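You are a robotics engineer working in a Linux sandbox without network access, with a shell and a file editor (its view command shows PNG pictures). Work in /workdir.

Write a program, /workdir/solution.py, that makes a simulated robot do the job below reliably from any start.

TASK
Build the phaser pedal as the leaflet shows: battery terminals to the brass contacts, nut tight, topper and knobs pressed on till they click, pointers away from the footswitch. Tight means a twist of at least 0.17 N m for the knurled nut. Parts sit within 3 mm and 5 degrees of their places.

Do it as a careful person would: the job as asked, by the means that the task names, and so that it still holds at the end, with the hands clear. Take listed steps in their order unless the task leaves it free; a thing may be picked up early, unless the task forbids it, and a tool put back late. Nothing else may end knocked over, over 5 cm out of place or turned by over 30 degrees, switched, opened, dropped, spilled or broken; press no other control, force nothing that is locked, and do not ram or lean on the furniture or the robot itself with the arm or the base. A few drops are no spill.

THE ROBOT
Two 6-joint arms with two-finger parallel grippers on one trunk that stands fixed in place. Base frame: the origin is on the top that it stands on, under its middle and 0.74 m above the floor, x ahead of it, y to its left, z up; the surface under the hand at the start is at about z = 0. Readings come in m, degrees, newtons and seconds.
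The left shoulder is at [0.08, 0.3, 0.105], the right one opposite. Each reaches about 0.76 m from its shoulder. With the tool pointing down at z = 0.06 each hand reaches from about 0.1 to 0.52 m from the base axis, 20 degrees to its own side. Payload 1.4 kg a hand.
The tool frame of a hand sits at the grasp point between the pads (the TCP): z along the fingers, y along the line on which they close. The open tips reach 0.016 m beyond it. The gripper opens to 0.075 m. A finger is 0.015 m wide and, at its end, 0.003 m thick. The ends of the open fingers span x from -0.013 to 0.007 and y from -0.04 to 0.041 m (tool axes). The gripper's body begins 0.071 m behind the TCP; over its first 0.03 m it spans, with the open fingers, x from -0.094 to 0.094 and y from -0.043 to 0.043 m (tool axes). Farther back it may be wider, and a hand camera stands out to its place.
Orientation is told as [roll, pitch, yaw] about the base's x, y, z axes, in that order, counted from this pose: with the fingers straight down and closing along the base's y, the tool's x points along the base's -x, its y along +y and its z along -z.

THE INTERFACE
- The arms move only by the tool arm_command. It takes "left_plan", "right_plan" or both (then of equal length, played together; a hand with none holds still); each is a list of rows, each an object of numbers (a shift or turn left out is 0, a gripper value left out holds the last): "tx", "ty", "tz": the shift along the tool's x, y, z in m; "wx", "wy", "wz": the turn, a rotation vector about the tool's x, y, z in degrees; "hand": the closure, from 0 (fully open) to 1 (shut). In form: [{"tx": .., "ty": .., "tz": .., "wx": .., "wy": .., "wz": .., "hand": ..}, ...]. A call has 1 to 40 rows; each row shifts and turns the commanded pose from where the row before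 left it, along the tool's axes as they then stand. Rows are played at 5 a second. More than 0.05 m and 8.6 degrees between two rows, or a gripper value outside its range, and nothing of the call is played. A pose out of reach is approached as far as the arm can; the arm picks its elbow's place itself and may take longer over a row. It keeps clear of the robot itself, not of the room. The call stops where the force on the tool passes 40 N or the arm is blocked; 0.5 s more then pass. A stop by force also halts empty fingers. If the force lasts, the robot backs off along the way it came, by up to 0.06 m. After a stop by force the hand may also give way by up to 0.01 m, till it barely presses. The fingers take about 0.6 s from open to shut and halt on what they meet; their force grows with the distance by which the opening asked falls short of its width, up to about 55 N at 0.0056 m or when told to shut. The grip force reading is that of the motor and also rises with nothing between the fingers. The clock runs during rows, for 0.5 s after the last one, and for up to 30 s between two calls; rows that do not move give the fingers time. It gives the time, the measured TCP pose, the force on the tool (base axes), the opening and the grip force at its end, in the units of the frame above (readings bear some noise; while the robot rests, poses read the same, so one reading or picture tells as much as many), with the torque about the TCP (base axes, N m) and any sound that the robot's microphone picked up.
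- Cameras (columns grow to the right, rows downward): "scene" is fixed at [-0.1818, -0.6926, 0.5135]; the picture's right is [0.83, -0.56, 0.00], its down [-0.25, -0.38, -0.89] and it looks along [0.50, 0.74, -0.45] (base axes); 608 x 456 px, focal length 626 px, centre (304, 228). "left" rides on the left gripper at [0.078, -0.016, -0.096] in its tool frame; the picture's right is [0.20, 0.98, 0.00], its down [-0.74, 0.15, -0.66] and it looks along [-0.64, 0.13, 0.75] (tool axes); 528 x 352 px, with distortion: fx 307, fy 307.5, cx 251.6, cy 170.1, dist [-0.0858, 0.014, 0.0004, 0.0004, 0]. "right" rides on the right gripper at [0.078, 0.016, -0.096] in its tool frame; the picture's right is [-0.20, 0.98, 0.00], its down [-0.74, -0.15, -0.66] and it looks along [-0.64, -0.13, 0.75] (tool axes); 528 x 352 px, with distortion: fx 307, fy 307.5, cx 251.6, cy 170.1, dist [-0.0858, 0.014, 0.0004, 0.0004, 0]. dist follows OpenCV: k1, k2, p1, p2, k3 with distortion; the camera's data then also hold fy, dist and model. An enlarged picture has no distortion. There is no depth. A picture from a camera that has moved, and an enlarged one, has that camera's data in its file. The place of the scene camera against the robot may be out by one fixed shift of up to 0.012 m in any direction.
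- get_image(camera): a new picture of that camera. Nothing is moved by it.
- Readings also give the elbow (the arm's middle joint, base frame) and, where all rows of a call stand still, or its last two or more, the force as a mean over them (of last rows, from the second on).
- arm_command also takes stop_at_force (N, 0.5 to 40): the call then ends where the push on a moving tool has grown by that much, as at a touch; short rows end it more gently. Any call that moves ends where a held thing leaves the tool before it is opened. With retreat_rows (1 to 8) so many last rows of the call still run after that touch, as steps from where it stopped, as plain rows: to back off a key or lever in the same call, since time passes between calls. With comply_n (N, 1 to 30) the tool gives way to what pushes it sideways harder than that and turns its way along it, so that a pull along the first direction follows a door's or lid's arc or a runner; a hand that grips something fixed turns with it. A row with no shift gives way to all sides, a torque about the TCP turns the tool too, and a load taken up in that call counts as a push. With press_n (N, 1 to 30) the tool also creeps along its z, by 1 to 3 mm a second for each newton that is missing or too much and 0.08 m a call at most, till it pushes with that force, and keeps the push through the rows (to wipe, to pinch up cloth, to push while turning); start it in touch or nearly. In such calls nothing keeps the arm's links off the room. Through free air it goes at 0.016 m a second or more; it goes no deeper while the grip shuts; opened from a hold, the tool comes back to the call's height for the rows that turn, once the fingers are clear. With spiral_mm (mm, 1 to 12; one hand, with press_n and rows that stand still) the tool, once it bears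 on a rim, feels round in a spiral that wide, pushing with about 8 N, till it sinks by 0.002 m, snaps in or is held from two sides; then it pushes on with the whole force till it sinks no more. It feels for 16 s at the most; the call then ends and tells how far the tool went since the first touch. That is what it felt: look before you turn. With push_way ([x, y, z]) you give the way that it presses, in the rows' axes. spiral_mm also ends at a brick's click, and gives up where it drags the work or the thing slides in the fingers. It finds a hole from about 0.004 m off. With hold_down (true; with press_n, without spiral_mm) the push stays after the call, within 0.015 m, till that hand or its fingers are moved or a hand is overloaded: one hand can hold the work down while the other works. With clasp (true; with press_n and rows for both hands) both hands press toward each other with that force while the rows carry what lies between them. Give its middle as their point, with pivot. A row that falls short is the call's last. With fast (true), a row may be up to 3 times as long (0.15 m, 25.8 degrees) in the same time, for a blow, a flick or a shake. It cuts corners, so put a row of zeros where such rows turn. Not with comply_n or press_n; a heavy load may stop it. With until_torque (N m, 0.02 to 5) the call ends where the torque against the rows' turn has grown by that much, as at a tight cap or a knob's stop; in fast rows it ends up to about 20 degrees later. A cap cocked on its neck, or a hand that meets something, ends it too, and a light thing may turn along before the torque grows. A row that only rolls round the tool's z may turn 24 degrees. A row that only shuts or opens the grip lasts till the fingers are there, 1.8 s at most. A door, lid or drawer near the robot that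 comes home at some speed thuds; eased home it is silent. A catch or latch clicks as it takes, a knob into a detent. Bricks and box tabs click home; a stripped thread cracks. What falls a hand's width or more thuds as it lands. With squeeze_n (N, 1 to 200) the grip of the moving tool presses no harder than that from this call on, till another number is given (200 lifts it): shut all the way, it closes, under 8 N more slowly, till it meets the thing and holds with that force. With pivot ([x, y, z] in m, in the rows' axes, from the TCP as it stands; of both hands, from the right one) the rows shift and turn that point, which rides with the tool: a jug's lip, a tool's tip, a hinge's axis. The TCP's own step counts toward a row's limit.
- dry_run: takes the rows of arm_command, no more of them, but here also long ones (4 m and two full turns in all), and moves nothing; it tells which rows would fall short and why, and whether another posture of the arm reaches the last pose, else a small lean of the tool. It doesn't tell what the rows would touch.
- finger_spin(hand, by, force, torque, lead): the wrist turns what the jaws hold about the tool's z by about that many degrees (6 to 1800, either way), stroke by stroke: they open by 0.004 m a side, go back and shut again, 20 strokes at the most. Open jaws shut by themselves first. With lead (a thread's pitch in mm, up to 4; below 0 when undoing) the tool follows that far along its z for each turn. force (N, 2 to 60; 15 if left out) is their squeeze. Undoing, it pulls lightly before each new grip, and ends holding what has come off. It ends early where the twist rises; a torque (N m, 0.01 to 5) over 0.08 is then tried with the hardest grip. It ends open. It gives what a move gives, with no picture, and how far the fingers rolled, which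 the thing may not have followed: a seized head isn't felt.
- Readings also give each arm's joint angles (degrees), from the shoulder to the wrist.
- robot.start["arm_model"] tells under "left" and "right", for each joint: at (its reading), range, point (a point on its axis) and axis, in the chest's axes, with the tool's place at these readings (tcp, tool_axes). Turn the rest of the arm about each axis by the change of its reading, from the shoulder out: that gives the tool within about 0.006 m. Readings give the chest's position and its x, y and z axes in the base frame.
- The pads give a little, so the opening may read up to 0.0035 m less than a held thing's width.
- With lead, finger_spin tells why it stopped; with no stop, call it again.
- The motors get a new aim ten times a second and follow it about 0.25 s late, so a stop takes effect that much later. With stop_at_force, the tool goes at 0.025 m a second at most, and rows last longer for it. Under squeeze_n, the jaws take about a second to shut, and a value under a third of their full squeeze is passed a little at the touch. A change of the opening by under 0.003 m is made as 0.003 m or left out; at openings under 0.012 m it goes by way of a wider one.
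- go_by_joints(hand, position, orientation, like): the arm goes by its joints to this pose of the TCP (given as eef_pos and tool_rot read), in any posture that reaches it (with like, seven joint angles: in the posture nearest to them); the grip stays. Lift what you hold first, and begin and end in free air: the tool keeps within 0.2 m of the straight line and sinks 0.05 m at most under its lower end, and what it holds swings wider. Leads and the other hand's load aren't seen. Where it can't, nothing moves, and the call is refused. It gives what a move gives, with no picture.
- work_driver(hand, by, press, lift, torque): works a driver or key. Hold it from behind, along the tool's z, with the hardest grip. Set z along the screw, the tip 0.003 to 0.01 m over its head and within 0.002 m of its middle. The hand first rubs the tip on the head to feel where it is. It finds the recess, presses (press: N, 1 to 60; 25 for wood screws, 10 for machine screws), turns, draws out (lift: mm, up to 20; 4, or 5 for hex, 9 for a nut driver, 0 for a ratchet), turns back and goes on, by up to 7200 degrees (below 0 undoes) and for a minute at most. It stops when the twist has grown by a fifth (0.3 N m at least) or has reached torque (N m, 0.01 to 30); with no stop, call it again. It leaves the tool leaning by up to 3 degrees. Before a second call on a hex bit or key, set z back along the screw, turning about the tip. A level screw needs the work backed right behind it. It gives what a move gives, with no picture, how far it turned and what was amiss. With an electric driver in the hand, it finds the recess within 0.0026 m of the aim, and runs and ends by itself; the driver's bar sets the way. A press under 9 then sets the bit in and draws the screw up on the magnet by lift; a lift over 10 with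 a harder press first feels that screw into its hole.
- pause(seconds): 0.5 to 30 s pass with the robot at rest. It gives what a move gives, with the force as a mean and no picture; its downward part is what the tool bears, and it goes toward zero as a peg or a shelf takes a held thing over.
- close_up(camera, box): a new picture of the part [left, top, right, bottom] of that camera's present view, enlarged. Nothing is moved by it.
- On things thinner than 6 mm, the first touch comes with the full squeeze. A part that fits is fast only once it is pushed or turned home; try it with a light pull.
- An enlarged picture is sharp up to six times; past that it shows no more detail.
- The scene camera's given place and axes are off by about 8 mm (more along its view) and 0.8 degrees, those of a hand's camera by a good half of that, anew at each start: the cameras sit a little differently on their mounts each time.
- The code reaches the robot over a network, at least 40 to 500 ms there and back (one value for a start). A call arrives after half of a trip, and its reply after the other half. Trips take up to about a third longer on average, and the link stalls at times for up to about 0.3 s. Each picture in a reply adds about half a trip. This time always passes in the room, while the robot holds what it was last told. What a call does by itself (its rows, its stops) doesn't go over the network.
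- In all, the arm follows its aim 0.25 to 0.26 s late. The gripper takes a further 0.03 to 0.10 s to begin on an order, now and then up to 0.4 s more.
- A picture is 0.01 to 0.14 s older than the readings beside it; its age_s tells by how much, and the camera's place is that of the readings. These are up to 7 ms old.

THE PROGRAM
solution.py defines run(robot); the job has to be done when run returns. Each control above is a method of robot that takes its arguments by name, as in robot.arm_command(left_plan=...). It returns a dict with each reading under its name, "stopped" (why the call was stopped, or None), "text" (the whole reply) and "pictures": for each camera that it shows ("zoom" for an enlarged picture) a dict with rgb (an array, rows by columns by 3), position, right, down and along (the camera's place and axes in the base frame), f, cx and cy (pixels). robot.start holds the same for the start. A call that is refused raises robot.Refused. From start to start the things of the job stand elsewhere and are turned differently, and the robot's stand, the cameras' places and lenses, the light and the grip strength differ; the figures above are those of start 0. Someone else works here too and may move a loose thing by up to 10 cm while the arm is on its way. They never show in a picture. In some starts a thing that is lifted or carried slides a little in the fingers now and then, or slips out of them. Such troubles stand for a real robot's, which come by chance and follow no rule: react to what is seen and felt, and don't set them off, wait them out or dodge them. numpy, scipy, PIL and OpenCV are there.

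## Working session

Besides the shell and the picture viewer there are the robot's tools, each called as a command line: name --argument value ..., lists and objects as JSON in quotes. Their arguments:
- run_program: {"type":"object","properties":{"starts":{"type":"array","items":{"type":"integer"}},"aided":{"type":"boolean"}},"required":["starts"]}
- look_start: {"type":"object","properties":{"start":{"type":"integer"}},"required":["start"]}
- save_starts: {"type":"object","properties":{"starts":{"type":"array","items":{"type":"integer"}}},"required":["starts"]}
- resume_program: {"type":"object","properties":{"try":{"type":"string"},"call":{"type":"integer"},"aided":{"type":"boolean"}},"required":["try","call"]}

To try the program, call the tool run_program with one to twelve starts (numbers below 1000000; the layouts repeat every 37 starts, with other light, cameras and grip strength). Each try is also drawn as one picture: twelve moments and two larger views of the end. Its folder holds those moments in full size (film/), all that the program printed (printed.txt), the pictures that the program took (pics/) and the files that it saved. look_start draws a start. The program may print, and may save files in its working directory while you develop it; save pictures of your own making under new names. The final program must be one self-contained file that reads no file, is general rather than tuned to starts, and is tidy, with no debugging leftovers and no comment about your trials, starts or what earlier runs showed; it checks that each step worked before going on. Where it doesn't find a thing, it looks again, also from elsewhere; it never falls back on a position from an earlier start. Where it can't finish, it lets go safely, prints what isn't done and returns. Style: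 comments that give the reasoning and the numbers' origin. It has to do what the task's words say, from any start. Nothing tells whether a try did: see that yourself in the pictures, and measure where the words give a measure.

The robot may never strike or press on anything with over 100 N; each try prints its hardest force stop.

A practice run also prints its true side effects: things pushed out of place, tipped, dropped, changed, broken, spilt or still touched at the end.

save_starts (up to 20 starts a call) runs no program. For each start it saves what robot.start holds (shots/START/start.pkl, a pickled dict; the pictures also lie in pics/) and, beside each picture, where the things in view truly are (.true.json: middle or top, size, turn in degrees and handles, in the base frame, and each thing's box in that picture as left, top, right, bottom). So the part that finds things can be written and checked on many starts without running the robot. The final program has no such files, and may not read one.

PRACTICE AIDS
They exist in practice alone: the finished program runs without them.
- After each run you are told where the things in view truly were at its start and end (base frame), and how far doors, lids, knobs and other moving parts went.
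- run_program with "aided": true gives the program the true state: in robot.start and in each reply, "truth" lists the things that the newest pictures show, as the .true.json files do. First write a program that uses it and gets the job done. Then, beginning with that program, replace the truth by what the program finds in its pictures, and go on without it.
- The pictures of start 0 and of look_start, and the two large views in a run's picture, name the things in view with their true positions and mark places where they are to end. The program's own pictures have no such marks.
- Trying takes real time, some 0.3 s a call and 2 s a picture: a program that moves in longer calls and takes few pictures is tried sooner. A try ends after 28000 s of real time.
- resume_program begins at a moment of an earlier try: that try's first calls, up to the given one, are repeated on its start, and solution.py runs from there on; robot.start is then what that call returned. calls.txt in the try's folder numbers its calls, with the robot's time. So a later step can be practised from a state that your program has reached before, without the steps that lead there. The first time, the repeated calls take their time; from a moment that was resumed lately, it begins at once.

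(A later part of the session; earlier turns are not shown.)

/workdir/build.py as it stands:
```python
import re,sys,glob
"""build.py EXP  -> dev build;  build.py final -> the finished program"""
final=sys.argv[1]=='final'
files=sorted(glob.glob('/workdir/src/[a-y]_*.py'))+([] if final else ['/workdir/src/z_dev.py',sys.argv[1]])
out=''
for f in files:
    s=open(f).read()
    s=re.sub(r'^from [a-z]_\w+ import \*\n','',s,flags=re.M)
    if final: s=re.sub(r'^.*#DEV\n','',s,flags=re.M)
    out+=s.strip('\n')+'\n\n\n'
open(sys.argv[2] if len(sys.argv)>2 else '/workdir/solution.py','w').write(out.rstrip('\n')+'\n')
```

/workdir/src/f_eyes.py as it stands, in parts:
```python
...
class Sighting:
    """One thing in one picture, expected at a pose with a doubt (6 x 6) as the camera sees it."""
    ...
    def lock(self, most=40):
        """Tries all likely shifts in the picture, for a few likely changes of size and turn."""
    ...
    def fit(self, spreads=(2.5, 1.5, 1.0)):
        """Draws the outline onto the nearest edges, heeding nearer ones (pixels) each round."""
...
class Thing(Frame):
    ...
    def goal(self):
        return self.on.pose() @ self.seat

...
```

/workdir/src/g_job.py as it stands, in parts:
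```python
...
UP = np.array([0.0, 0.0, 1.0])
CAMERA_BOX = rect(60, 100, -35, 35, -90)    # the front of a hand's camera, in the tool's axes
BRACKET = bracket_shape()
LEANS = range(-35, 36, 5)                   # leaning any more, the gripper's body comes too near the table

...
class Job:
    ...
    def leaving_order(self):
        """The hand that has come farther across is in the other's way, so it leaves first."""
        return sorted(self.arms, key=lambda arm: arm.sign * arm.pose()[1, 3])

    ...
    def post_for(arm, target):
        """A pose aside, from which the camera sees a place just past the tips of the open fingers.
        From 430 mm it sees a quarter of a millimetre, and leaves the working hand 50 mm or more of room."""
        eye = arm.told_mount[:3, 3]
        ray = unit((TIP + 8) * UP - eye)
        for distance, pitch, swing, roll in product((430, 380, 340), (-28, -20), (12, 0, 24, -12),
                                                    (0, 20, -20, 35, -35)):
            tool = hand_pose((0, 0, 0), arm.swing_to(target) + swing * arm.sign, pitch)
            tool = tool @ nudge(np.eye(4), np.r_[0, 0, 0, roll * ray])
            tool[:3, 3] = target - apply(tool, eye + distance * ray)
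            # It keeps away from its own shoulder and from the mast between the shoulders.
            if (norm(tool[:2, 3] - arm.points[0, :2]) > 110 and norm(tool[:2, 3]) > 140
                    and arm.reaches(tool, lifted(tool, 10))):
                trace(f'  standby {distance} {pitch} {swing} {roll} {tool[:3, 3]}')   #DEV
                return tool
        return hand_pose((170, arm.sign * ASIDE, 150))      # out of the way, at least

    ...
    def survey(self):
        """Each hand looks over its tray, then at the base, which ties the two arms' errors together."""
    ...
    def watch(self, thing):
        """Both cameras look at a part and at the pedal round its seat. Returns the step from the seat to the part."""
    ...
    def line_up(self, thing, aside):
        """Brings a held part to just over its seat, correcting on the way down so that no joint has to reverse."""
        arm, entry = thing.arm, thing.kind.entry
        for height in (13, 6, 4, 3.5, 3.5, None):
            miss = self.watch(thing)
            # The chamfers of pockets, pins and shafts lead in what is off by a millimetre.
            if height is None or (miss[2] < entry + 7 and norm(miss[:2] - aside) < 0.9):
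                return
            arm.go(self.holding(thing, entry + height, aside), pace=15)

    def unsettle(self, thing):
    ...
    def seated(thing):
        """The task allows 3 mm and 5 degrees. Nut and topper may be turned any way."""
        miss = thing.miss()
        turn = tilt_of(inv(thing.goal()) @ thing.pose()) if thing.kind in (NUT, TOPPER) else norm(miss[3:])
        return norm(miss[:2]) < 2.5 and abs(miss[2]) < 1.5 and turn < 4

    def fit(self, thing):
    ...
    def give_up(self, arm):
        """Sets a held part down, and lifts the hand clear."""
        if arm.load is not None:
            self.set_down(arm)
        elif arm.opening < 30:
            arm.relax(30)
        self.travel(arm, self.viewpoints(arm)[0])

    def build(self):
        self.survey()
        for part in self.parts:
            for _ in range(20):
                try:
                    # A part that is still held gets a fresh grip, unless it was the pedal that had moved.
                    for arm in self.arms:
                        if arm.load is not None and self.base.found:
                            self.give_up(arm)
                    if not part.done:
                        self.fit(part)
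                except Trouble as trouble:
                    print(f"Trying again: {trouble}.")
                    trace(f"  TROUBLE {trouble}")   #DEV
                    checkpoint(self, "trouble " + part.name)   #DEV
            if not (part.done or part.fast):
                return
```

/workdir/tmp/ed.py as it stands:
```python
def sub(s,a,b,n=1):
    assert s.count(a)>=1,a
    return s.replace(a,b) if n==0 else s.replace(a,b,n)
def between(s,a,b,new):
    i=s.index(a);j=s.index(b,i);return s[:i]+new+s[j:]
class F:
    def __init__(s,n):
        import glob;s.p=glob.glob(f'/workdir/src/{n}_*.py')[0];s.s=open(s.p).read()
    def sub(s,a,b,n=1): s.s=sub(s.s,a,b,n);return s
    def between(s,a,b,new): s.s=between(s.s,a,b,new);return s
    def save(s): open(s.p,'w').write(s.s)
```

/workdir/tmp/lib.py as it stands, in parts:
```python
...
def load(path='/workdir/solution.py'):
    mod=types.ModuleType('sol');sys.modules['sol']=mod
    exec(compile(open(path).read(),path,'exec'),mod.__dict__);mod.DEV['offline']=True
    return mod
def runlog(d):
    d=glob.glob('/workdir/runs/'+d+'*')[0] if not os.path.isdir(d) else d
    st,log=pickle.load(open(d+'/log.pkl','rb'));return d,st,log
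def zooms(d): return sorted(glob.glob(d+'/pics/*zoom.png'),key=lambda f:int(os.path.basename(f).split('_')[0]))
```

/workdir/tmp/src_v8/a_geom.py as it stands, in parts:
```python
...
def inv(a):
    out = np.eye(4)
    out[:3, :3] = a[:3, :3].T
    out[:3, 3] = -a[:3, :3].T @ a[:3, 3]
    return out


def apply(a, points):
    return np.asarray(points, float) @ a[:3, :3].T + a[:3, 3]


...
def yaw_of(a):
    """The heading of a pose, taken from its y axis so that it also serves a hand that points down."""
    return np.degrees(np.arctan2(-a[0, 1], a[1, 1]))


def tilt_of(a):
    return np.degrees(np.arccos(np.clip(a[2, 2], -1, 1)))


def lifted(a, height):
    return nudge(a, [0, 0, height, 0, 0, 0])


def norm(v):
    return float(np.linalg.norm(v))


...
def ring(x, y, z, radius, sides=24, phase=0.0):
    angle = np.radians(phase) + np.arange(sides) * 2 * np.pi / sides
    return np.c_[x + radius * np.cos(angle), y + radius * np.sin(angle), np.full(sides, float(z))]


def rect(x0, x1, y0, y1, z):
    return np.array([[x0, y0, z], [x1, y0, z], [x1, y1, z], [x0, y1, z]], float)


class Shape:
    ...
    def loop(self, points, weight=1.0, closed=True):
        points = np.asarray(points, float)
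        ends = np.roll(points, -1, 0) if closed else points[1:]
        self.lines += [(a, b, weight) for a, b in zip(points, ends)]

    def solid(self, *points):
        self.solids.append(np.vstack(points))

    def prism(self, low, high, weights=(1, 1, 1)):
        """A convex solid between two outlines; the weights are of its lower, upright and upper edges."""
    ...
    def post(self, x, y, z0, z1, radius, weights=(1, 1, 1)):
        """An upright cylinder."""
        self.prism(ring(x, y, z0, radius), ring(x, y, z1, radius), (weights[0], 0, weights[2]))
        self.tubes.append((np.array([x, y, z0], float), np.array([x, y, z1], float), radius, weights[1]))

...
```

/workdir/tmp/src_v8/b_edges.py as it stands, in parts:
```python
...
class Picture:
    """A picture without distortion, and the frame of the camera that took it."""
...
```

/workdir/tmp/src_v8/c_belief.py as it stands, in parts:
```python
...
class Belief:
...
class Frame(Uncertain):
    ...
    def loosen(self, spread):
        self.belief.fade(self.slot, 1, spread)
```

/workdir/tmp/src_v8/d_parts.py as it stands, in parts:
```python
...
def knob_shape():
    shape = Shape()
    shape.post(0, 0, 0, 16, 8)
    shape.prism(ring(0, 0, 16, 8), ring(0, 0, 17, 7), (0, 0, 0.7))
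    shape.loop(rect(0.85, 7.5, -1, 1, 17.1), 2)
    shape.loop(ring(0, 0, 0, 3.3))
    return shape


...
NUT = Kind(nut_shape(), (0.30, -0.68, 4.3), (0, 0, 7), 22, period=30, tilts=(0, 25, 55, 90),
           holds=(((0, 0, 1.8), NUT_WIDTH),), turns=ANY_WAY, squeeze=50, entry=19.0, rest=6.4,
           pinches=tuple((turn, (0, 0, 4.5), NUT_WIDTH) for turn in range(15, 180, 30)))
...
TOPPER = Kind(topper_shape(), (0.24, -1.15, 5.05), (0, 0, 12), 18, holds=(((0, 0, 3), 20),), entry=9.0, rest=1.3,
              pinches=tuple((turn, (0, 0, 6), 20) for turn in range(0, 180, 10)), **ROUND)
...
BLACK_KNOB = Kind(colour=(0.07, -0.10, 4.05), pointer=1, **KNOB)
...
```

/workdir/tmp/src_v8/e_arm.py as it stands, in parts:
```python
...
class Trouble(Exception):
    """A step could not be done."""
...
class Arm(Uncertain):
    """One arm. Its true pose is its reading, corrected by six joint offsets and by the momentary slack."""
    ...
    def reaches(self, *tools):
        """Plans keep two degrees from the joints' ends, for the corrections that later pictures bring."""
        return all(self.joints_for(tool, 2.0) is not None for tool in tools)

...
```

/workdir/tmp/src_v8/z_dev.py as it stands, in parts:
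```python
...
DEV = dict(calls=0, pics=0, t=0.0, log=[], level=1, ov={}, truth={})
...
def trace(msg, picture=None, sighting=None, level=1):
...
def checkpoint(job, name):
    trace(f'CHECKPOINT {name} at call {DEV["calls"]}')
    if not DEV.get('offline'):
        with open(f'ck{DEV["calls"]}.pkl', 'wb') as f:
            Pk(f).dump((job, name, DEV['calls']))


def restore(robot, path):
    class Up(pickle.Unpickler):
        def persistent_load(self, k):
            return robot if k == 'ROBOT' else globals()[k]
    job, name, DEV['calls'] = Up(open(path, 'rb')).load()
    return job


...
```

```bash
cd /workdir; cat tmp/lib.py tmp/ov.py; cat src/z_dev.py; cat src/a_geom.py | sed -n 1,195p
```

```text
import sys,types,pickle,glob,os
import numpy as np,cv2
sys.path.insert(0,'/workdir')
def load(path='/workdir/solution.py'):
    mod=types.ModuleType('sol');sys.modules['sol']=mod
    exec(compile(open(path).read(),path,'exec'),mod.__dict__);mod.DEV['offline']=True
    return mod
def runlog(d):
    d=glob.glob('/workdir/runs/'+d+'*')[0] if not os.path.isdir(d) else d
    st,log=pickle.load(open(d+'/log.pkl','rb'));return d,st,log
def zooms(d): return sorted(glob.glob(d+'/pics/*zoom.png'),key=lambda f:int(os.path.basename(f).split('_')[0]))
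"""ov.py RUN pics(comma) [cols] [width]: overlays of the fits"""
from lib import *
d,st,log=runlog(sys.argv[1]);Z=zooms(d);ims=[];cols=int(sys.argv[3]) if len(sys.argv)>3 else 3;W=int(sys.argv[4]) if len(sys.argv)>4 else 528
first=min(e[3]['zoom']['number'] for e in log if e[0]=='call' and e[1]=='close_up');n=sum(1 for e in log if e[0]=='call' and e[1]=='close_up');Z=Z[-n:]
for k in map(int,sys.argv[2].split(',')):
    im=cv2.imread(Z[k-first]);sc=W/im.shape[1];im=cv2.resize(im,(W,int(W*2/3)),interpolation=cv2.INTER_CUBIC);im=np.clip(255*(im/255.)**0.7,0,255).astype('u1')
    fits={}
    for e in log:
        if e[0]=='fit' and e[1]==k: fits[e[2].split(str(k))[0]]=e
    if not os.environ.get('BARE'):
      for j,e in enumerate(fits.values()):
        for u in (e[5]+.5)*sc-.5: cv2.circle(im,tuple(np.round(u*4).astype(int)),3,(0,0,255) if 'FAILED' in e[2] else [(0,255,0),(255,255,0),(255,0,255)][j%3],-1,cv2.LINE_AA,2)
    im=im[::-1,::-1].copy();cv2.putText(im,str(k),(5,18),0,0.55,(0,255,255),1);ims.append(im)
while len(ims)%cols: ims.append(ims[0]*0)
cv2.imwrite('/workdir/tmp/a.png',np.vstack([np.hstack(ims[i:i+cols]) for i in range(0,len(ims),cols)]))
# development harness
import pickle, os, time, io, traceback
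np.set_printoptions(precision=2, suppress=True, linewidth=220)
DEV = dict(calls=0, pics=0, t=0.0, log=[], level=1, ov={}, truth={})
NM = {'pedal base': 'base', 'pedal jack': 'jack', 'block battery': 'battery', 'phaser circuit board': 'board', 'pedal shell': 'shell', 'knurled nut': 'nut', 'footswitch topper': 'topper', 'pointer knob': 'knob'}


def trace(msg, picture=None, sighting=None, level=1):
    if level <= DEV['level']:
        line = f"{DEV['calls']:3d} {DEV['t']:5.1f} {msg}"
        if not DEV.get('offline'):
            with open('trace.txt', 'a') as f:
                print(line, file=f)
        if DEV.get('offline') or not msg.startswith((' ', 'CHECK')):
            print(line, flush=True)
    if picture is not None and not DEV.get('offline'):
        DEV['log'].append(('fit', picture.number, msg, sighting.camera, sighting.at, sighting.outline(3.0).pixels.astype(np.float32), [k for k, v in globals().items() if isinstance(v, Kind) and v.shape is sighting.shape][:1], [(None if not isinstance(s, Shape) else ([k for k, v in globals().items() if isinstance(v, Kind) and v.shape is s] or [float(np.ptp(np.vstack(s.solids[:1] + s.solids[4:5])[:, 1]) - 12.84)])[0], a, g) for s, a, g in sighting.screens]))


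class Recorder:
    def __init__(self, robot):
        self.robot, self.start, self.Refused = robot, robot.start, robot.Refused

    def __getattr__(self, name):
        def call(**k):
            try:
                r = getattr(self.robot, name)(**k)
            except self.robot.Refused as e:
                trace(f'REFUSED {name} {e}')
                raise
            DEV['calls'] += 1
            DEV['t'] = r.get('time_s', DEV['t'])
            lite = {a: b for a, b in r.items() if a != 'pictures'}
            if name == 'close_up':
                DEV['pics'] += 1
                r['pictures']['zoom']['number'] = DEV['pics']
                lite['zoom'] = {a: b for a, b in r['pictures']['zoom'].items() if a != 'rgb'}
            elif name != 'dry_run':
                extra = [l for l in r['text'].split('\n') if l.strip() and not l.startswith(('time_s', 'left_', 'right_', 'chest')) and 'joints allow' not in l]
                opts = ' '.join(f'{a}={b}' for a, b in k.items() if not a.endswith('_plan') and a != 'push_way')
                side = k.get('hand') or ('left' if 'left_plan' in k else 'right')
                if opts or r['stopped'] or extra or DEV['level'] > 1:
                    trace(f"      {name} {opts} F{np.array(r[side + '_force'])} M{np.array(r[side + '_moment'])} w{1000 * r[side + '_gripper_width']:.1f} {r['stopped']} | {' '.join(extra)[:400]}")
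            for t in r.get('truth') or []:
                if t['name'] in NM:
                    DEV['truth'].setdefault(DEV['calls'], []).append(t)
            DEV['log'].append(('call', name, k, lite))
            return r
        return call


class Pk(pickle.Pickler):
    def persistent_id(self, o):
        if isinstance(o, Recorder):
            return 'ROBOT'
        if isinstance(o, (type, Kind)):
            for k, v in globals().items():
                if v is o:
                    return k


def checkpoint(job, name):
    trace(f'CHECKPOINT {name} at call {DEV["calls"]}')
    if not DEV.get('offline'):
        with open(f'ck{DEV["calls"]}.pkl', 'wb') as f:
            Pk(f).dump((job, name, DEV['calls']))


def restore(robot, path):
    class Up(pickle.Unpickler):
        def persistent_load(self, k):
            return robot if k == 'ROBOT' else globals()[k]
    job, name, DEV['calls'] = Up(open(path, 'rb')).load()
    return job


def show_truth(*names):
    if DEV['truth']:
        k = max(DEV['truth'])
        trace('TRUTH ' + ' | '.join(f"{NM[t['name']]} {np.array(t['centre']) * 1000} z{t['foot_top_z'][0] * 1000:.0f} y{t['yaw']:.0f} t{t['tilt']}" + ''.join(f' {a}={b}' for a, b in t.items() if a not in ('name', 'centre', 'size', 'yaw', 'tilt', 'foot_top_z', 'box')) for t in DEV['truth'][k] if not names or NM[t['name']] in names))


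final_run = run


def run(robot):
    t0 = time.time()
    robot = Recorder(robot)
    try:
        main(robot)
    except Exception:
        print(traceback.format_exc())
    finally:
        print('real', time.time() - t0, 'cpu', time.process_time())
        if not DEV.get('offline'):
            pickle.dump((robot.start, DEV['log']), open('log.pkl', 'wb'))


def truth(*names):
    t = DEV['truth'].get(max(DEV['truth'])) if DEV['truth'] else []
    return ' '.join(f"{NM[x['name']]} {np.array(x['centre']) * 1000} z{x['foot_top_z'][0] * 1000:.0f}-{x['foot_top_z'][1] * 1000:.0f} y{x['yaw']:.0f} t{x['tilt']}" for x in t if NM[x['name']] in names)


def extra(r):
    return ' '.join(l[:100] for l in r['text'].split('\n') if l.strip() and not l.startswith(('time_s', 'left_', 'right_', 'chest')) and 'joints allow' not in l)
"""Builds the phaser pedal from its kit.

The leaflet's order is: two jacks with their noses outward, the battery with its terminals to the brass contacts,
the circuit board, the shell, the knurled nut, the topper, and three knobs (black on MIX, red on DEPTH, cream on SPEED)
with their pointers away from the footswitch.

The parts fit to about a millimetre, while the hands are a centimetre or more from where they are read. So nothing is
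placed by the readings alone. Models of the parts' edges are fitted to enlarged pictures from both hand cameras, and
one Kalman filter turns these fits into the poses of the parts and the errors of the arms and cameras. One hand works
while the other stands aside and watches. Each step is checked by sight, grip width, click or twist; a part that has
been moved, dropped or knocked over is sought again, stood up if need be, and fitted anew.
"""

from dataclasses import dataclass, replace
from functools import lru_cache
from itertools import combinations_with_replacement, product

import cv2
import numpy as np
from scipy.spatial import ConvexHull
from scipy.spatial.transform import Rotation


# ---------------------------------------------------------------------------------------------
# Poses. Everything inside the program is in millimetres and degrees; a pose is a 4 x 4 matrix.
# ---------------------------------------------------------------------------------------------

def pose(place=(0, 0, 0), yaw=0.0, pitch=0.0, roll=0.0):
    out = np.eye(4)
    out[:3, :3] = Rotation.from_euler("xyz", [roll, pitch, yaw], degrees=True).as_matrix()
    out[:3, 3] = place
    return out


def inv(a):
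    out = np.eye(4)
    out[:3, :3] = a[:3, :3].T
    out[:3, 3] = -a[:3, :3].T @ a[:3, 3]
    return out


def apply(a, points):
    return np.asarray(points, float) @ a[:3, :3].T + a[:3, 3]


def nudge(a, step):
    """The pose shifted by step[:3] and turned about its own origin by step[3:] (outer axes)."""
    out = a.copy()
    out[:3, 3] += step[:3]
    out[:3, :3] = cv2.Rodrigues(np.radians(np.asarray(step[3:], float)))[0] @ a[:3, :3]
    return out


def gap(a, b):
    """The step that nudges b into a."""
    turn = Rotation.from_matrix(a[:3, :3] @ b[:3, :3].T).as_rotvec(degrees=True)
    return np.r_[a[:3, 3] - b[:3, 3], turn]


def wrap(angle, period=360.0):
    return (angle + period / 2) % period - period / 2


def yaw_of(a):
    """The heading of a pose, taken from its y axis so that it also serves a hand that points down."""
    return np.degrees(np.arctan2(-a[0, 1], a[1, 1]))


def tilt_of(a):
    return np.degrees(np.arccos(np.clip(a[2, 2], -1, 1)))


def lifted(a, height):
    return nudge(a, [0, 0, height, 0, 0, 0])


def norm(v):
    return float(np.linalg.norm(v))


def unit(v):
    return v / np.linalg.norm(v, axis=-1, keepdims=True)


# The tool's axes with the fingers straight down, closing along y.
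DOWN = np.diag([-1.0, 1.0, -1.0, 1.0])


def hand_pose(place, yaw=0.0, pitch=0.0, roll=0.0):
    """A tool pose: fingers down, leaning by pitch and roll in its own heading yaw."""
    return pose(place, yaw, pitch, roll) @ DOWN


# ---------------------------------------------------------------------------------------------
# Shapes: the edges that a thing shows in a picture, and convex solids that hide what is behind.
# ---------------------------------------------------------------------------------------------

def ring(x, y, z, radius, sides=24, phase=0.0):
    angle = np.radians(phase) + np.arange(sides) * 2 * np.pi / sides
    return np.c_[x + radius * np.cos(angle), y + radius * np.sin(angle), np.full(sides, float(z))]


def rect(x0, x1, y0, y1, z):
    return np.array([[x0, y0, z], [x1, y0, z], [x1, y1, z], [x0, y1, z]], float)


class Shape:
    def __init__(self):
        self.lines = []     # (start, end, weight) of every sharp edge
        self.tubes = []     # (start, end, radius, weight): their outline depends on the view
        self.solids = []    # corner points of convex solids
        self._planes = None

    def loop(self, points, weight=1.0, closed=True):
        points = np.asarray(points, float)
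        ends = np.roll(points, -1, 0) if closed else points[1:]
        self.lines += [(a, b, weight) for a, b in zip(points, ends)]

    def solid(self, *points):
        self.solids.append(np.vstack(points))

    def prism(self, low, high, weights=(1, 1, 1)):
        """A convex solid between two outlines; the weights are of its lower, upright and upper edges."""
        self.solid(low, high)
        if weights[0]:
            self.loop(low, weights[0])
        if weights[1]:
            self.lines += [(a, b, weights[1]) for a, b in zip(low, high)]
        if weights[2]:
            self.loop(high, weights[2])

    def box(self, x0, x1, y0, y1, z0, z1, weights=(1, 1, 1)):
        self.prism(rect(x0, x1, y0, y1, z0), rect(x0, x1, y0, y1, z1), weights)

    def post(self, x, y, z0, z1, radius, weights=(1, 1, 1)):
        """An upright cylinder."""
        self.prism(ring(x, y, z0, radius), ring(x, y, z1, radius), (weights[0], 0, weights[2]))
        self.tubes.append((np.array([x, y, z0], float), np.array([x, y, z1], float), radius, weights[1]))

    def add(self, other, at):
        """Builds another shape in at a pose; returns the whole."""
        self.lines += [(apply(at, a), apply(at, b), w) for a, b, w in other.lines]
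        self.tubes += [(apply(at, a), apply(at, b), r, w) for a, b, r, w in other.tubes]
        self.solids += [apply(at, s) for s in other.solids]
        self._planes = None
        return self

    def corners(self):
        """The corners of the box round it."""
        points = np.vstack(self.solids)
        return np.stack(np.meshgrid(*zip(points.min(0), points.max(0))), -1).reshape(-1, 3)

    def segments(self, eye):
        """Starts, ends and weights of all edges as seen from the point eye, hidden ones included."""
        found = list(self.lines)
        for a, b, radius, weight in self.tubes:
            axis = (b - a) / norm(b - a)
            toward = (eye - a) - axis * ((eye - a) @ axis)
            cos = min(radius / norm(toward), 1.0)
            toward = toward / norm(toward)
            for side in (-1, 1):
                out = radius * (cos * toward + side * np.sqrt(1 - cos * cos) * np.cross(axis, toward))
                found.append((a + out, b + out, weight))
        if not found:
            return np.zeros((0, 3)), np.zeros((0, 3)), np.zeros(0)
        return tuple(np.array(column, float) for column in zip(*found))

    def hides(self, eye, points, grow=-0.12):
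        """Which points lie behind or in a solid. Shrunk a little, a solid leaves its own edges in view."""
        if self._planes is None:
            self._planes = []
            for corners in self.solids:
                middle = corners.mean(0)
                planes = np.unique(ConvexHull(corners).equations.round(6), axis=0)
                self._planes.append((planes, middle, np.linalg.norm(corners - middle, axis=1).max()))
        rays = points - eye
        length2 = (rays * rays).sum(1)
        hidden = np.zeros(len(points), bool)
        for planes, middle, radius in self._planes:
            to_middle = middle - eye
            miss2 = to_middle @ to_middle - (rays @ to_middle) ** 2 / length2
            near = np.nonzero((miss2 < (radius + 2 * abs(grow)) ** 2) & ~hidden)[0]
            if not len(near):
                continue
            rate = rays[near] @ planes[:, :3].T
            rate[np.abs(rate) < 1e-9] = 1e-9
            cross = -(planes[:, :3] @ eye + planes[:, 3] - grow) / rate
            enter = np.where(rate < 0, cross, 0).max(1)
            leave = np.where(rate > 0, cross, 1).min(1)
            hidden[near] = enter < leave
        return hidden

    def shades(self, at, points, margin, side):
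        """Whether the shape at this pose hides any of these points from far above (side 1) or below (side -1)."""
        return self.hides(apply(inv(at), at[:3, 3] + (0, 0, side * 5000)), apply(inv(at), points), margin).any()
```

```bash
cd /workdir/tmp; cat > k1.py <<'E'
from lib import *
S=load();S.DEV['level']=0
np.set_printoptions(precision=2,suppress=True,linewidth=200)
class Cam:
    def __init__(s,p): s.p=p
    def pose(s): return s.p
def pics(d,log):
    Z=zooms(d);cl=[e[3]['zoom'] for e in log if e[0]=='call' and e[1]=='close_up'];Z=Z[-len(cl):]
    return {z['number']:(z,f) for z,f in zip(cl,Z)}
P=S.Shape();P.loop(S.rect(0.5,7.5,-1,1,17.1),1);P.solid(S.rect(0.5,7.5,-1,1,16),S.rect(0.5,7.5,-1,1,17))
if __name__=='__main__':
  for d in sorted(glob.glob('/workdir/runs/05[12]_*')):
    d,st,log=runlog(d);PP=pics(d,log);out=d[-12:]
    fits=[e for e in log if e[0]=='fit']
    for side in 'rl':
        e=[e for e in fits if f'see shell {side}' in e[2]][-1];n=e[1];z,f=PP[n]
        pic=S.Picture(dict(z,rgb=cv2.imread(f)[...,::-1]),Cam(e[3]));shell=e[4];out+=f' | {side}{n}'
        for k,at,g in e[7]:
            if isinstance(k,str) and 'KNOB' in k:
                s=S.Sighting(pic,S.BLACK_KNOB.shape,at,np.diag([1,1,.3,.5,.5,3])**2,[]).lock().fit()
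                a=s.at
                p=S.Sighting(pic,P,a,np.diag([.5,.5,.01,.01,.01,6])**2,[]).fit((3,2,1.5,1))
                loc=S.inv(a)@p.at
                out+=f'  {S.yaw_of(S.inv(shell)@at):4.1f} {S.yaw_of(S.inv(shell)@a):4.1f} {S.yaw_of(S.inv(shell)@p.at):4.1f}({p.match:.1f})'
    print(out)
E
python3 k1.py
```

```text
/051_start26 | r219   0.7  1.2  1.3(0.9)   0.8  1.1  1.3(0.9)   0.3  1.1  1.4(0.9) | l220   0.7 -1.0  0.1(0.9)   0.8  0.0  1.5(0.9)   1.1  0.5  1.4(0.9)
051_start300 | r223   0.1 -0.2  0.1(0.9)   0.4  0.6  1.8(0.9)   0.1  0.1  1.0(0.9) | l224  -0.3 -2.0 -0.6(0.9)   0.1  0.3  2.3(0.9)   0.2 -0.3  0.6(0.9)
051_start301 | r239  -0.2  0.2  0.8(0.9)  -0.5 -0.2  0.1(0.9)  -0.4  0.2  0.6(0.9) | l240   0.3 -1.3 -0.2(0.9)  -0.0 -1.5 -0.6(0.9)   1.0 -0.7  0.0(0.9)
051_start302 | r274  -0.4  0.1  0.6(0.9)  -0.3  0.3  0.8(0.9)   0.3  0.4  0.8(0.9) | l275  -0.4 -3.2 -1.8(0.9)  -0.4 -2.2 -1.5(0.9)   0.8 -1.0 -0.4(0.9)
051_start303 | r253  -0.5 -0.3  0.0(0.9)  -0.3  0.2  1.0(0.9)   0.1 -0.0  0.4(0.9) | l254  -0.5 -2.1 -1.0(0.8)  -0.4 -2.5 -1.3(0.9)  -0.1 -1.5 -0.5(0.9)
051_start304 | r238   0.4  0.8  1.3(0.9)   0.5  0.4  0.8(0.9)  -0.2  0.8  1.2(0.9) | l239   0.1 -1.3 -0.1(0.9)   0.2  0.3  1.0(0.9)   1.0  0.7  1.4(0.9)
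051_start305 | r232  -0.3 -0.5  0.3(0.9)   0.9  0.4  1.0(0.9)  -0.3  0.1  0.5(0.9) | l233  -0.5 -2.4 -1.2(0.9)   0.6 -0.0  0.9(0.9)   0.2 -1.2 -0.6(0.9)
051_start306 | r254   0.3 -0.1  0.4(0.9)   0.3  0.0  0.8(0.9)   0.1  0.4  1.2(0.9) | l255   0.3 -1.8 -0.7(0.9)   0.2  0.5  1.6(0.9)   0.8 -0.4  0.2(0.9)
051_start307 | r217  -0.2  0.6  1.0(0.9)  -0.1  0.9  1.7(0.9)  -0.2  1.0  1.3(0.9) | l218  -0.0 -1.4  0.0(0.9)   0.1  0.5  1.7(0.9)   1.2  0.2  0.8(0.9)
051_start308 | r232  -0.2  0.3  0.9(0.9)   0.7  0.7  1.0(0.9)  -0.0  0.6  1.0(0.9) | l233   0.3 -1.5  0.2(0.9)   1.2  0.1  1.0(0.9)   1.0  0.1  0.7(0.8)
051_start309 | r209  -0.2 -0.3  0.3(0.9)   0.4  0.8  1.2(0.9)  -0.0  0.3  0.8(0.9) | l210  -0.2 -2.0 -0.9(0.9)   0.4  0.1  1.0(0.9)   0.3 -0.8  0.0(0.9)
051_start310 | r236  -0.1  0.6  1.1(0.9)  -0.8 -0.2 -0.0(0.9)  -0.3  0.4  0.5(0.9) | l237  -0.2 -1.7 -0.2(0.9)  -1.0 -2.1 -1.1(0.9)   0.3 -0.9 -0.2(0.9)
052_start311 | r241  -0.2  0.2  0.5(0.9)   0.1  0.6  1.1(0.9)  -0.1  0.0  0.3(0.9) | l242  -0.2 -1.6 -0.6(0.9)   0.2 -0.8  0.1(0.9)   0.1 -1.1 -0.6(0.9)
052_start312 | r240  -0.1  0.2  0.4(0.9)  -0.2  0.2  0.7(0.9)  -0.1  0.3  0.7(0.9) | l241  -0.2 -2.1 -0.9(0.9)  -0.2 -1.6 -0.6(0.9)   0.8 -0.9 -0.4(0.9)
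052_start313 | r237   0.2  0.7  1.1(0.9)   0.2  0.1  0.4(0.9)   0.0  1.3  1.6(0.9) | l238   0.5 -0.9  0.2(0.9)   0.5  0.1  0.8(0.9)   1.5  1.3  2.2(0.8)
052_start314 | r230  -0.0  0.7  1.3(0.9)   0.8  2.3  2.8(0.9)  -0.1  0.4  0.8(0.9) | l231   0.1 -0.3  0.6(0.9)   0.9  1.5  2.8(0.9)   0.7  0.3  0.9(0.9)
052_start315 | r271  -0.2  0.4  0.9(0.9)   0.5  1.1  1.8(0.9)   0.3  1.0  1.4(0.9) | l272  -0.0 -1.3  0.1(0.8)   0.6  0.9  2.0(0.9)   1.4  0.8  1.7(0.8)
052_start316 | r239  -0.3  0.5  0.9(0.9)  -0.0  0.6  1.3(0.9)  -0.0  0.3  0.8(0.9) | l240  -0.2 -1.9 -0.9(0.9)   0.1 -0.8  0.6(0.9)   0.6 -0.6  0.4(0.9)
052_start317 | r256  -0.1 -0.1  0.1(0.9)  -0.5 -0.7 -0.2(0.9)   0.1 -0.1  0.7(0.9) | l257  -0.3 -1.8 -0.6(0.9)  -0.7 -1.7 -0.8(0.9)   0.1 -0.7 -0.2(0.9)
052_start318 | r220   0.3  0.4  1.3(0.9)  -0.1  0.2  0.8(0.9)   0.2  0.4  0.7(0.9) | l221   0.6 -1.2 -0.4(0.9)   0.1 -1.4 -0.4(0.9)   0.8 -0.8  1.2(0.9)
052_start319 | r213  -0.2 -0.3 -0.1(0.9)  -0.5 -0.5  0.1(0.9)  -0.5 -0.1  0.4(0.9) | l214  -0.1 -2.0 -1.4(0.9)  -0.4 -1.4 -0.6(0.9)   0.1 -0.9  0.0(0.9)
052_start320 | r235  -0.2 -0.2  0.3(0.9)  -0.1  0.1  0.4(0.9)   0.5  0.5  0.6(0.9) | l236  -0.4 -2.6 -1.2(0.9)  -0.3 -1.7 -0.5(0.9)   0.6 -0.7 -0.1(0.9)
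052_start321 | r225  -0.6 -0.8 -0.4(0.9)  -1.1 -0.8 -0.6(0.9)  -0.5  0.1  0.3(0.9) | l226  -0.4 -3.1 -2.2(0.9)  -0.9 -3.4 -2.4(0.9)   0.3 -0.6 -0.5(0.8)
052_start322 | r245  -0.0  0.0  0.6(0.9)  -0.0  0.2  0.9(0.9)  -0.2  0.0  0.7(0.9) | l246  -0.3 -1.6 -0.3(0.9)  -0.3 -0.9  0.5(0.9)   0.3 -0.6  0.2(0.9)
```

```bash
cd /workdir/tmp; cat > k2.py <<'E'
from k1 import *
def knob(x0,x1,h,z):
    shape = S.Shape()
    shape.post(0, 0, 0, 16, 8)
    shape.prism(S.ring(0, 0, 16, 8), S.ring(0, 0, 17, 7), (0, 0, 0.7))
    if h: shape.loop(S.rect(x0, x1, -h, h, z), 2)
    shape.loop(S.ring(0, 0, 0, 3.3))
    return shape
data=[]
for d in sorted(glob.glob('/workdir/runs/05[12]_*'))[::2]:
    d,st,log=runlog(d);PP=pics(d,log)
    fits=[e for e in log if e[0]=='fit']
    for tag,sel in (('rfin',[e for e in fits if 'see shell r' in e[2]][-1]),('lfin',[e for e in fits if 'see shell l' in e[2]][-1])):
        z,f=PP[sel[1]];pic=S.Picture(dict(z,rgb=cv2.imread(f)[...,::-1]),Cam(sel[3]))
        for k,at,g in sel[7]:
            if isinstance(k,str) and 'KNOB' in k: data.append((tag,k,pic,at))
    for nm in ('black','red','cream'):
        es=[e for e in fits if f'see {nm} knob r' in e[2]]
        for tag,e in (('rheld',es[-2]),('ltray',es[3])):
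            z,f=PP[e[1]];pic=S.Picture(dict(z,rgb=cv2.imread(f)[...,::-1]),Cam(e[3]));data.append((tag,nm.upper()+'_KNOB',pic,e[4]))
base=[]
for tag,k,pic,at in data:
    s=S.Sighting(pic,S.BLACK_KNOB.shape,at,np.diag([1,1,.3,.5,.5,3])**2,[]).lock().fit()
    p=S.Sighting(pic,P,s.at,np.diag([.5,.5,.01,.01,.01,6])**2,[]).fit((3,2,1.5,1));base.append((s.at,p.at))
for par in ((.85,7.5,1,17.1),(.5,7.5,1,17.1),(.5,7.5,1,17.0),(.5,7.5,1,17.2),(.5,7.5,1,17.3),(.5,7.2,1,17.2),(.5,7.5,.9,17.2),(1,7.5,1,17.2),(1,7.5,1,17.3)):
    sh=knob(*par);R={}
    for (tag,k,pic,at),(a,p) in zip(data,base):
        s=S.Sighting(pic,sh,a,np.diag([1,1,.3,.5,.5,6])**2,[]).fit()
        R.setdefault(tag,[]).append((S.yaw_of(S.inv(p)@s.at),s.match))
    print(par,' '.join(f'{t} {np.mean(v,0)} sd{np.std(v,0)[0]:.2f}' for t,v in R.items()))
E
python3 k2.py; python3 - <<'E'
from k1 import *
d,st,log=runlog('052_start314');PP=pics(d,log)
for e in log:
    if e[0]=='fit' and 'see red knob' in e[2] and e[1]>195:
        z,f=PP[e[1]];pic=S.Picture(dict(z,rgb=cv2.imread(f)[...,::-1]),Cam(e[3]))
        p=S.Sighting(pic,P,e[4],np.diag([.5,.5,.01,.01,.01,6])**2,[]).fit((3,2,1.5,1))
        sh=[x for x in log if x[0]=='fit' and x[1]==e[1] and 'see shell' in x[2]]
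        print(e[2][:30],'%.1f'%S.yaw_of(S.inv(e[4])@p.at), '%.1f'%S.yaw_of(S.inv(sh[0][4])@p.at) if sh else '')
E
```

```text
(0.85, 7.5, 1, 17.1) rfin [-0.28  0.78] sd0.22 lfin [-1.41  0.77] sd0.49 rheld [-0.74  0.75] sd0.57 ltray [-0.14  0.77] sd6.88
(0.5, 7.5, 1, 17.1) rfin [-0.26  0.79] sd0.22 lfin [-1.29  0.77] sd0.49 rheld [-0.7   0.76] sd0.52 ltray [-0.98  0.77] sd6.51
(0.5, 7.5, 1, 17.0) rfin [-0.49  0.8 ] sd0.27 lfin [-2.34  0.77] sd0.66 rheld [-0.85  0.76] sd0.48 ltray [0.33 0.77] sd6.17
(0.5, 7.5, 1, 17.2) rfin [-0.04  0.79] sd0.19 lfin [-0.2   0.77] sd0.38 rheld [-0.55  0.76] sd0.55 ltray [0.46 0.77] sd5.86
(0.5, 7.5, 1, 17.3) rfin [0.19 0.79] sd0.19 lfin [0.97 0.77] sd0.52 rheld [-0.41  0.75] sd0.61 ltray [0.47 0.77] sd6.28
(0.5, 7.2, 1, 17.2) rfin [-0.06  0.79] sd0.19 lfin [-0.15  0.77] sd0.43 rheld [-0.55  0.76] sd0.52 ltray [0.07 0.77] sd5.70
(0.5, 7.5, 0.9, 17.2) rfin [-0.01  0.79] sd0.20 lfin [-0.16  0.76] sd0.44 rheld [-0.6   0.76] sd0.63 ltray [-0.07  0.77] sd7.00
(1, 7.5, 1, 17.2) rfin [-0.04  0.77] sd0.20 lfin [-0.31  0.76] sd0.42 rheld [-0.59  0.74] sd0.64 ltray [0.36 0.77] sd6.38
(1, 7.5, 1, 17.3) rfin [0.19 0.77] sd0.19 lfin [0.87 0.76] sd0.61 rheld [-0.43  0.74] sd0.66 ltray [-0.05  0.77] sd6.92
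   see red knob r196 0.49/0.79 0.1 
   see red knob r197 0.51/0.80 0.3 
   see red knob r198 0.52/0.81 -0.0 
   see red knob r199 0.49/0.78 -0.1 -0.8
   see red knob l200 0.50/0.84 -0.4 -1.3
   see red knob r201 0.51/0.76 0.1 -0.1
   see red knob l202 0.48/0.84 -0.0 -0.5
   see red knob r203 0.50/0.78 0.5 0.5
   see red knob l204 0.48/0.82 0.1 0.1
   see red knob r205 0.51/0.78 0.3 0.3
   see red knob l206 0.49/0.81 1.2 1.1
   see red knob r207 0.50/0.77 -0.2 -0.1
   see red knob l208 0.47/0.80 -0.7 -0.8
   see red knob r209 0.51/0.78 0.3 0.3
   see red knob l210 0.46/0.81 -0.9 -1.3
   see red knob r211 0.52/0.80 0.5 1.6
   see red knob l212 0.52/0.81 0.3 1.1
```

```bash
cd /workdir; cp -r src tmp/src_v9; cd tmp; cat > e60.py <<'E'
from ed import *
F('d').sub("rect(0.85, 7.5, -1, 1, 17.1)","rect(0.6, 7.4, -1, 1, 17.2)").save()
g=F('g')
g.sub('''CAMERA_BOX = rect(60, 100, -35, 35, -90)    # the front of a hand's camera, in the tool's axes
''','''CAMERA_BOX = rect(60, 100, -35, 35, -90)    # the front of a hand's camera, in the tool's axes
WRIST = (-44, 0, -166)                      # where the wrist's axes meet, from the arm's model
''')
g.sub('''            # It keeps away from its own shoulder and from the mast between the shoulders.
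            if (norm(tool[:2, 3] - arm.points[0, :2]) > 110 and norm(tool[:2, 3]) > 140
                    and arm.reaches(tool, lifted(tool, 10))):
''','''            # It keeps away from its own shoulder and from the mast between the shoulders.
            # With the wrist right over the shoulder, the least error in its place would swing the whole arm.
            if (norm(tool[:2, 3] - arm.points[0, :2]) > 110 and norm(tool[:2, 3]) > 140
                    and norm((apply(tool, WRIST) - arm.points[0])[:2]) > 50 and arm.reaches(tool, lifted(tool, 10))):
''')
g.sub('''        """The task allows 3 mm and 5 degrees. Nut and topper may be turned any way."""
        miss = thing.miss()
        turn = tilt_of(inv(thing.goal()) @ thing.pose()) if thing.kind in (NUT, TOPPER) else norm(miss[3:])
        return norm(miss[:2]) < 2.5 and abs(miss[2]) < 1.5 and turn < 4
''','''        """The task allows 3 mm and 5 degrees. Nut and topper may be turned any way; a pointer is read to a degree."""
        miss = thing.miss()
        turn = tilt_of(inv(thing.goal()) @ thing.pose()) if thing.kind in (NUT, TOPPER) else norm(miss[3:])
        return norm(miss[:2]) < 2.5 and abs(miss[2]) < 1.5 and turn < (3.5 if thing.kind.pointer else 4)
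''')
g.sub('''        self.watch(thing)
        if not self.seated(thing):
            raise Trouble(f"the {thing.name} is not in its seat")
''','''        self.watch(thing)
        if not self.seated(thing):
            self.watch(thing)       # where the two cameras have disagreed, a second look settles it
        if not self.seated(thing):
            raise Trouble(f"the {thing.name} is not in its seat")
''')
i=g.s.index("    def build(self):")
g.s=g.s[:i]+'''    def persist(self, part):
        """Tries again and again to get a part into its seat, each time from what is then to be seen."""
        for _ in range(20):
            try:
                # A part that is still held gets a fresh grip, unless it was the pedal that had moved.
                for arm in self.arms:
                    if arm.load is not None and self.base.found:
                        self.give_up(arm)
                if not part.done:
                    self.fit(part)
            except Trouble as trouble:
                print(f"Trying again: {trouble}.")
                trace(f"  TROUBLE {trouble}")   #DEV
                checkpoint(self, "trouble " + part.name)   #DEV

    def build(self):
        self.survey()
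        for part in self.parts:
            self.persist(part)
            if not (part.done or part.fast):
                return
        # The fingers may have brushed the knobs beside the one that they were fitting, so all are checked once more.
        for knob in self.parts[-3:]:
            knob.done = False
            knob.loosen([0, 0, 0, 0, 0, 3])
            self.persist(knob)
'''
g.save()
E
python3 e60.py; cd ..; cat tmp/exp.py; echo ------; cat tmp/expd.py | head -60; python3 build.py tmp/exp.py; cd tmp; python3 - <<'E'
from lib import *
S=load();S.DEV['level']=0
d,st,log=runlog('052_start317')
class R: start=st
B=S.Belief()
for side in ('right','left'):
    a=S.Arm(R,B,side)
    print(S.apply(S.inv(a.home),a.points[5]+a.axes[5]*((a.points[4]-a.points[5])@a.axes[5])), S.apply(S.inv(a.home),a.points[3:]), a.axes[3:]@a.home[:3,:3])
E
```

```text
def main(robot):
    final_run(robot)
------
def main(robot):
    job = Job(robot)
    seed = int(abs(robot.start['left_eef_pos'][2]) * 1e6) + int(abs(robot.start['right_eef_pos'][2]) * 1e4)
    rng = np.random.default_rng(seed)
    group = int(rng.integers(3) == 2)
    if group == 0:
        drops, last = {'battery': 3, 'circuit board': 3}, 4
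    else:
        drops, last = {n: 1 for n in ('first jack', 'shell', 'nut', 'topper', rng.choice(['red knob', 'cream knob', 'black knob']))}, 10
    shove = rng.choice(['circuit board', 'shell', 'nut', 'topper', 'red knob'])
    plain, story = Job.insert, []

    def insert(self, thing):
        nonlocal shove
        arm = thing.arm
        if drops.get(thing.name, 0) <= 0:
            if thing.name == shove:
                shove = None
                story.append('SHOVE')
                a = rng.uniform(0, 6.28)
                self.base.local = nudge(self.base.local, [35 * np.cos(a), 35 * np.sin(a), 0, 0, 0, 0])
            return plain(self, thing)
        drops[thing.name] -= 1
        homes = np.mean([p.home[:2, 3] for p in self.parts if p.arm is arm and p.home is not None], axis=0)
        for _ in range(50):
            place = (thing.home[:2, 3] + homes) / 2 + rng.normal(0, 8, 2)
            tool = hand_pose((*place, 110), rng.uniform(-100, 60), rng.uniform(-35, 35), rng.uniform(-30, 30))
            if group:
                tool = nudge(arm.pose(), np.r_[0, 0, rng.uniform(45, 70), rng.normal(0, 5 if thing.kind is SHELL else 18, 2), 0])
            if arm.reaches(tool) and self.room_for(thing, tool, 60, 0) and arm.clears(tool):
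                break
        if group:
            arm.go(lifted(arm.pose(), 35), tool)
        else:
            self.travel(arm, tool)
        arm.load = None
        thing.lose(fallen=True)
        arm.stay(3, opening=WIDEST)
        arm.stay(3)
        raise Trouble(f'DROP {thing.name}')
    Job.insert = insert
    plain_shift = Job.shift

    def shift(self, thing):
        story.append(f'shift{tilt_of(thing.pose()):.0f}')
        plain_shift(self, thing)
    Job.shift = shift
    try:
        job.survey()
        for part in job.parts[:last]:
            same = []
            for _ in range(24):
                try:
                    for arm in job.arms:
                        if arm.load is not None and job.base.found:
                            job.give_up(arm)
                    if not part.done:
                        job.fit(part)
                except Trouble as trouble:
                    trace(f"  TROUBLE {trouble}")
[ -44.03    0.05 -166.27] [[ -44.04    0.51 -240.27]
 [ -83.57    0.31 -166.27]
 [ -44.03    0.05 -131.  ]] [[ 0.01  1.    0.01]
 [ 1.   -0.01 -0.  ]
 [-0.    0.    1.  ]]
[ -44.04   -0.05 -166.38] [[ -44.05   -0.69 -240.38]
 [ -83.49   -0.27 -166.38]
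 [ -44.04   -0.05 -131.07]] [[-0.01  1.   -0.01]
 [-1.   -0.01 -0.  ]
 [-0.   -0.   -1.  ]]
```

```bash
cd /workdir; sed -i 's/# where the wrist.s axes meet, from the arm.s model/# where the last two joints'"'"' axes meet, from the arm'"'"'s model/' src/g_job.py; grep -n "^WRIST" src/g_job.py; ls -t tmp/exp*.py | head; grep -l restore tmp/exp*.py | head -3; cat $(grep -l restore tmp/exp*.py | head -1); cat build.py
```

```text
14:WRIST = (-44, 0, -166)                      # where the last two joints' axes meet, from the arm's model
tmp/expd2.py
tmp/expc.py
tmp/expd.py
tmp/exp5.py
tmp/exp.py
import re,sys,glob
"""build.py EXP  -> dev build;  build.py final -> the finished program"""
final=sys.argv[1]=='final'
files=sorted(glob.glob('/workdir/src/[a-y]_*.py'))+([] if final else ['/workdir/src/z_dev.py',sys.argv[1]])
out=''
for f in files:
    s=open(f).read()
    s=re.sub(r'^from [a-z]_\w+ import \*\n','',s,flags=re.M)
    if final: s=re.sub(r'^.*#DEV\n','',s,flags=re.M)
    out+=s.strip('\n')+'\n\n\n'
open(sys.argv[2] if len(sys.argv)>2 else '/workdir/solution.py','w').write(out.rstrip('\n')+'\n')
```

```bash
cd /workdir; grep -l "restore" tmp/*.py; grep -rn "true_up" tmp/*.py | head -5; grep -n CHECKPOINT runs/052_start314/trace.txt | tail -8; cat > tmp/expk.py <<'E'
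def main(robot):
    job = restore(robot, '/workdir/runs/052_start314/ck391.pkl')
    for k in job.parts[-3:]:
        pass
    black, red, cream = job.parts[-3:]
    for knob, off in ((black, -6), (red, 7), (cream, 3)):
        seat = knob.seat
        knob.seat = seat @ pose(yaw=off)
        job.persist(knob)
        knob.seat = seat
    red.local = red.local @ pose(yaw=-7)     # as if it had been brushed unseen
    for knob in job.parts[-3:]:
        knob.done = False
        knob.loosen([0, 0, 0, 0, 0, 3])
        job.persist(knob)
    for arm in job.leaving_order():
        job.give_up(arm)
E
python3 build.py tmp/expk.py
```

```text
tmp/exk.py
tmp/fal.py
tmp/fal2.py
598:384 487.6 CHECKPOINT in topper at call 384
608:391 496.2 CHECKPOINT done topper at call 391
659:422 528.1 CHECKPOINT in black knob at call 422
669:429 536.7 CHECKPOINT done black knob at call 429
719:461 569.7 CHECKPOINT in red knob at call 461
729:468 578.4 CHECKPOINT done red knob at call 468
777:501 611.8 CHECKPOINT in cream knob at call 501
786:507 619.2 CHECKPOINT done cream knob at call 507
```

resume_program --try "052_start314" --call 391

```text
start 314: the program ran to its end; ended at 698 s after 190 calls; force stops 0; side effects: none; picture: runs/053_start314/film.png
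truly, at the start (base frame, m): pedal base middle [0.241, -0.018, 0.034], turned -109.0 degrees; pedal jack middle [0.184, 0.256, 0.016], turned -77.0 degrees; pedal jack middle [0.237, 0.268, 0.016], turned -77.0 degrees; block battery middle [0.308, 0.242, 0.015], turned -77.0 degrees; phaser circuit board middle [0.219, 0.191, 0.032], turned -77.0 degrees; pedal shell middle [0.247, -0.151, 0.027], turned -96.0 degrees; knurled nut middle [0.181, -0.202, 0.011], turned -6.0 degrees; footswitch topper middle [0.206, -0.249, 0.013], turned -6.0 degrees; pointer knob middle [0.265, -0.256, 0.015], turned -96.0 degrees; teal band t-shirt middle [0.463, -0.271, 0.032], its own corners (two of the hem, then the upper outer ends) [[0.384, -0.275, 0.001], [0.456, -0.267, 0.001], [0.512, -0.369, 0.001], [0.408, -0.194, 0.001]], the middle of its top edge [0.547, -0.293, 0.005], 21% lying open; pedal leaflet middle [0.52, 0.296, 0.133], turned -92.0 degrees; pedal electronics board middle [0.251, 0.229, 0.008], turned -77.0 degrees; pedal hardware board middle [0.242, -0.191, 0.005], turned -96.0 degrees
truly, at the end (base frame, m): pedal base middle [0.241, -0.018, 0.034], turned -110.0 degrees; pedal jack middle [0.261, -0.044, 0.017], turned -110.0 degrees; pedal jack middle [0.273, -0.01, 0.017], turned 70.0 degrees; pedal shell middle [0.24, -0.018, 0.028], turned -110.0 degrees; knurled nut middle [0.195, -0.001, 0.053], turned -46.0 degrees; footswitch topper middle [0.195, -0.001, 0.066], turned -28.0 degrees; pointer knob middle [0.288, -0.02, 0.059], turned -108.0 degrees; pointer knob middle [0.279, -0.046, 0.059], turned -108.0 degrees; pointer knob middle [0.258, -0.024, 0.059], turned -112.0 degrees; pedal hardware board middle [0.243, -0.191, 0.005], turned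 -96.0 degrees; pedal electronics board middle [0.251, 0.229, 0.008], turned -77.0 degrees; teal band t-shirt middle [0.463, -0.271, 0.032], its own corners (two of the hem, then the upper outer ends) [[0.384, -0.275, 0.001], [0.456, -0.267, 0.001], [0.512, -0.369, 0.001], [0.408, -0.194, 0.001]], the middle of its top edge [0.547, -0.293, 0.005], 21% lying open; pedal leaflet middle [0.52, 0.296, 0.133], turned -92.0 degrees
Trying again: the red knob is not in its seat.
real 276.2356770038605 cpu 11.743356903
```

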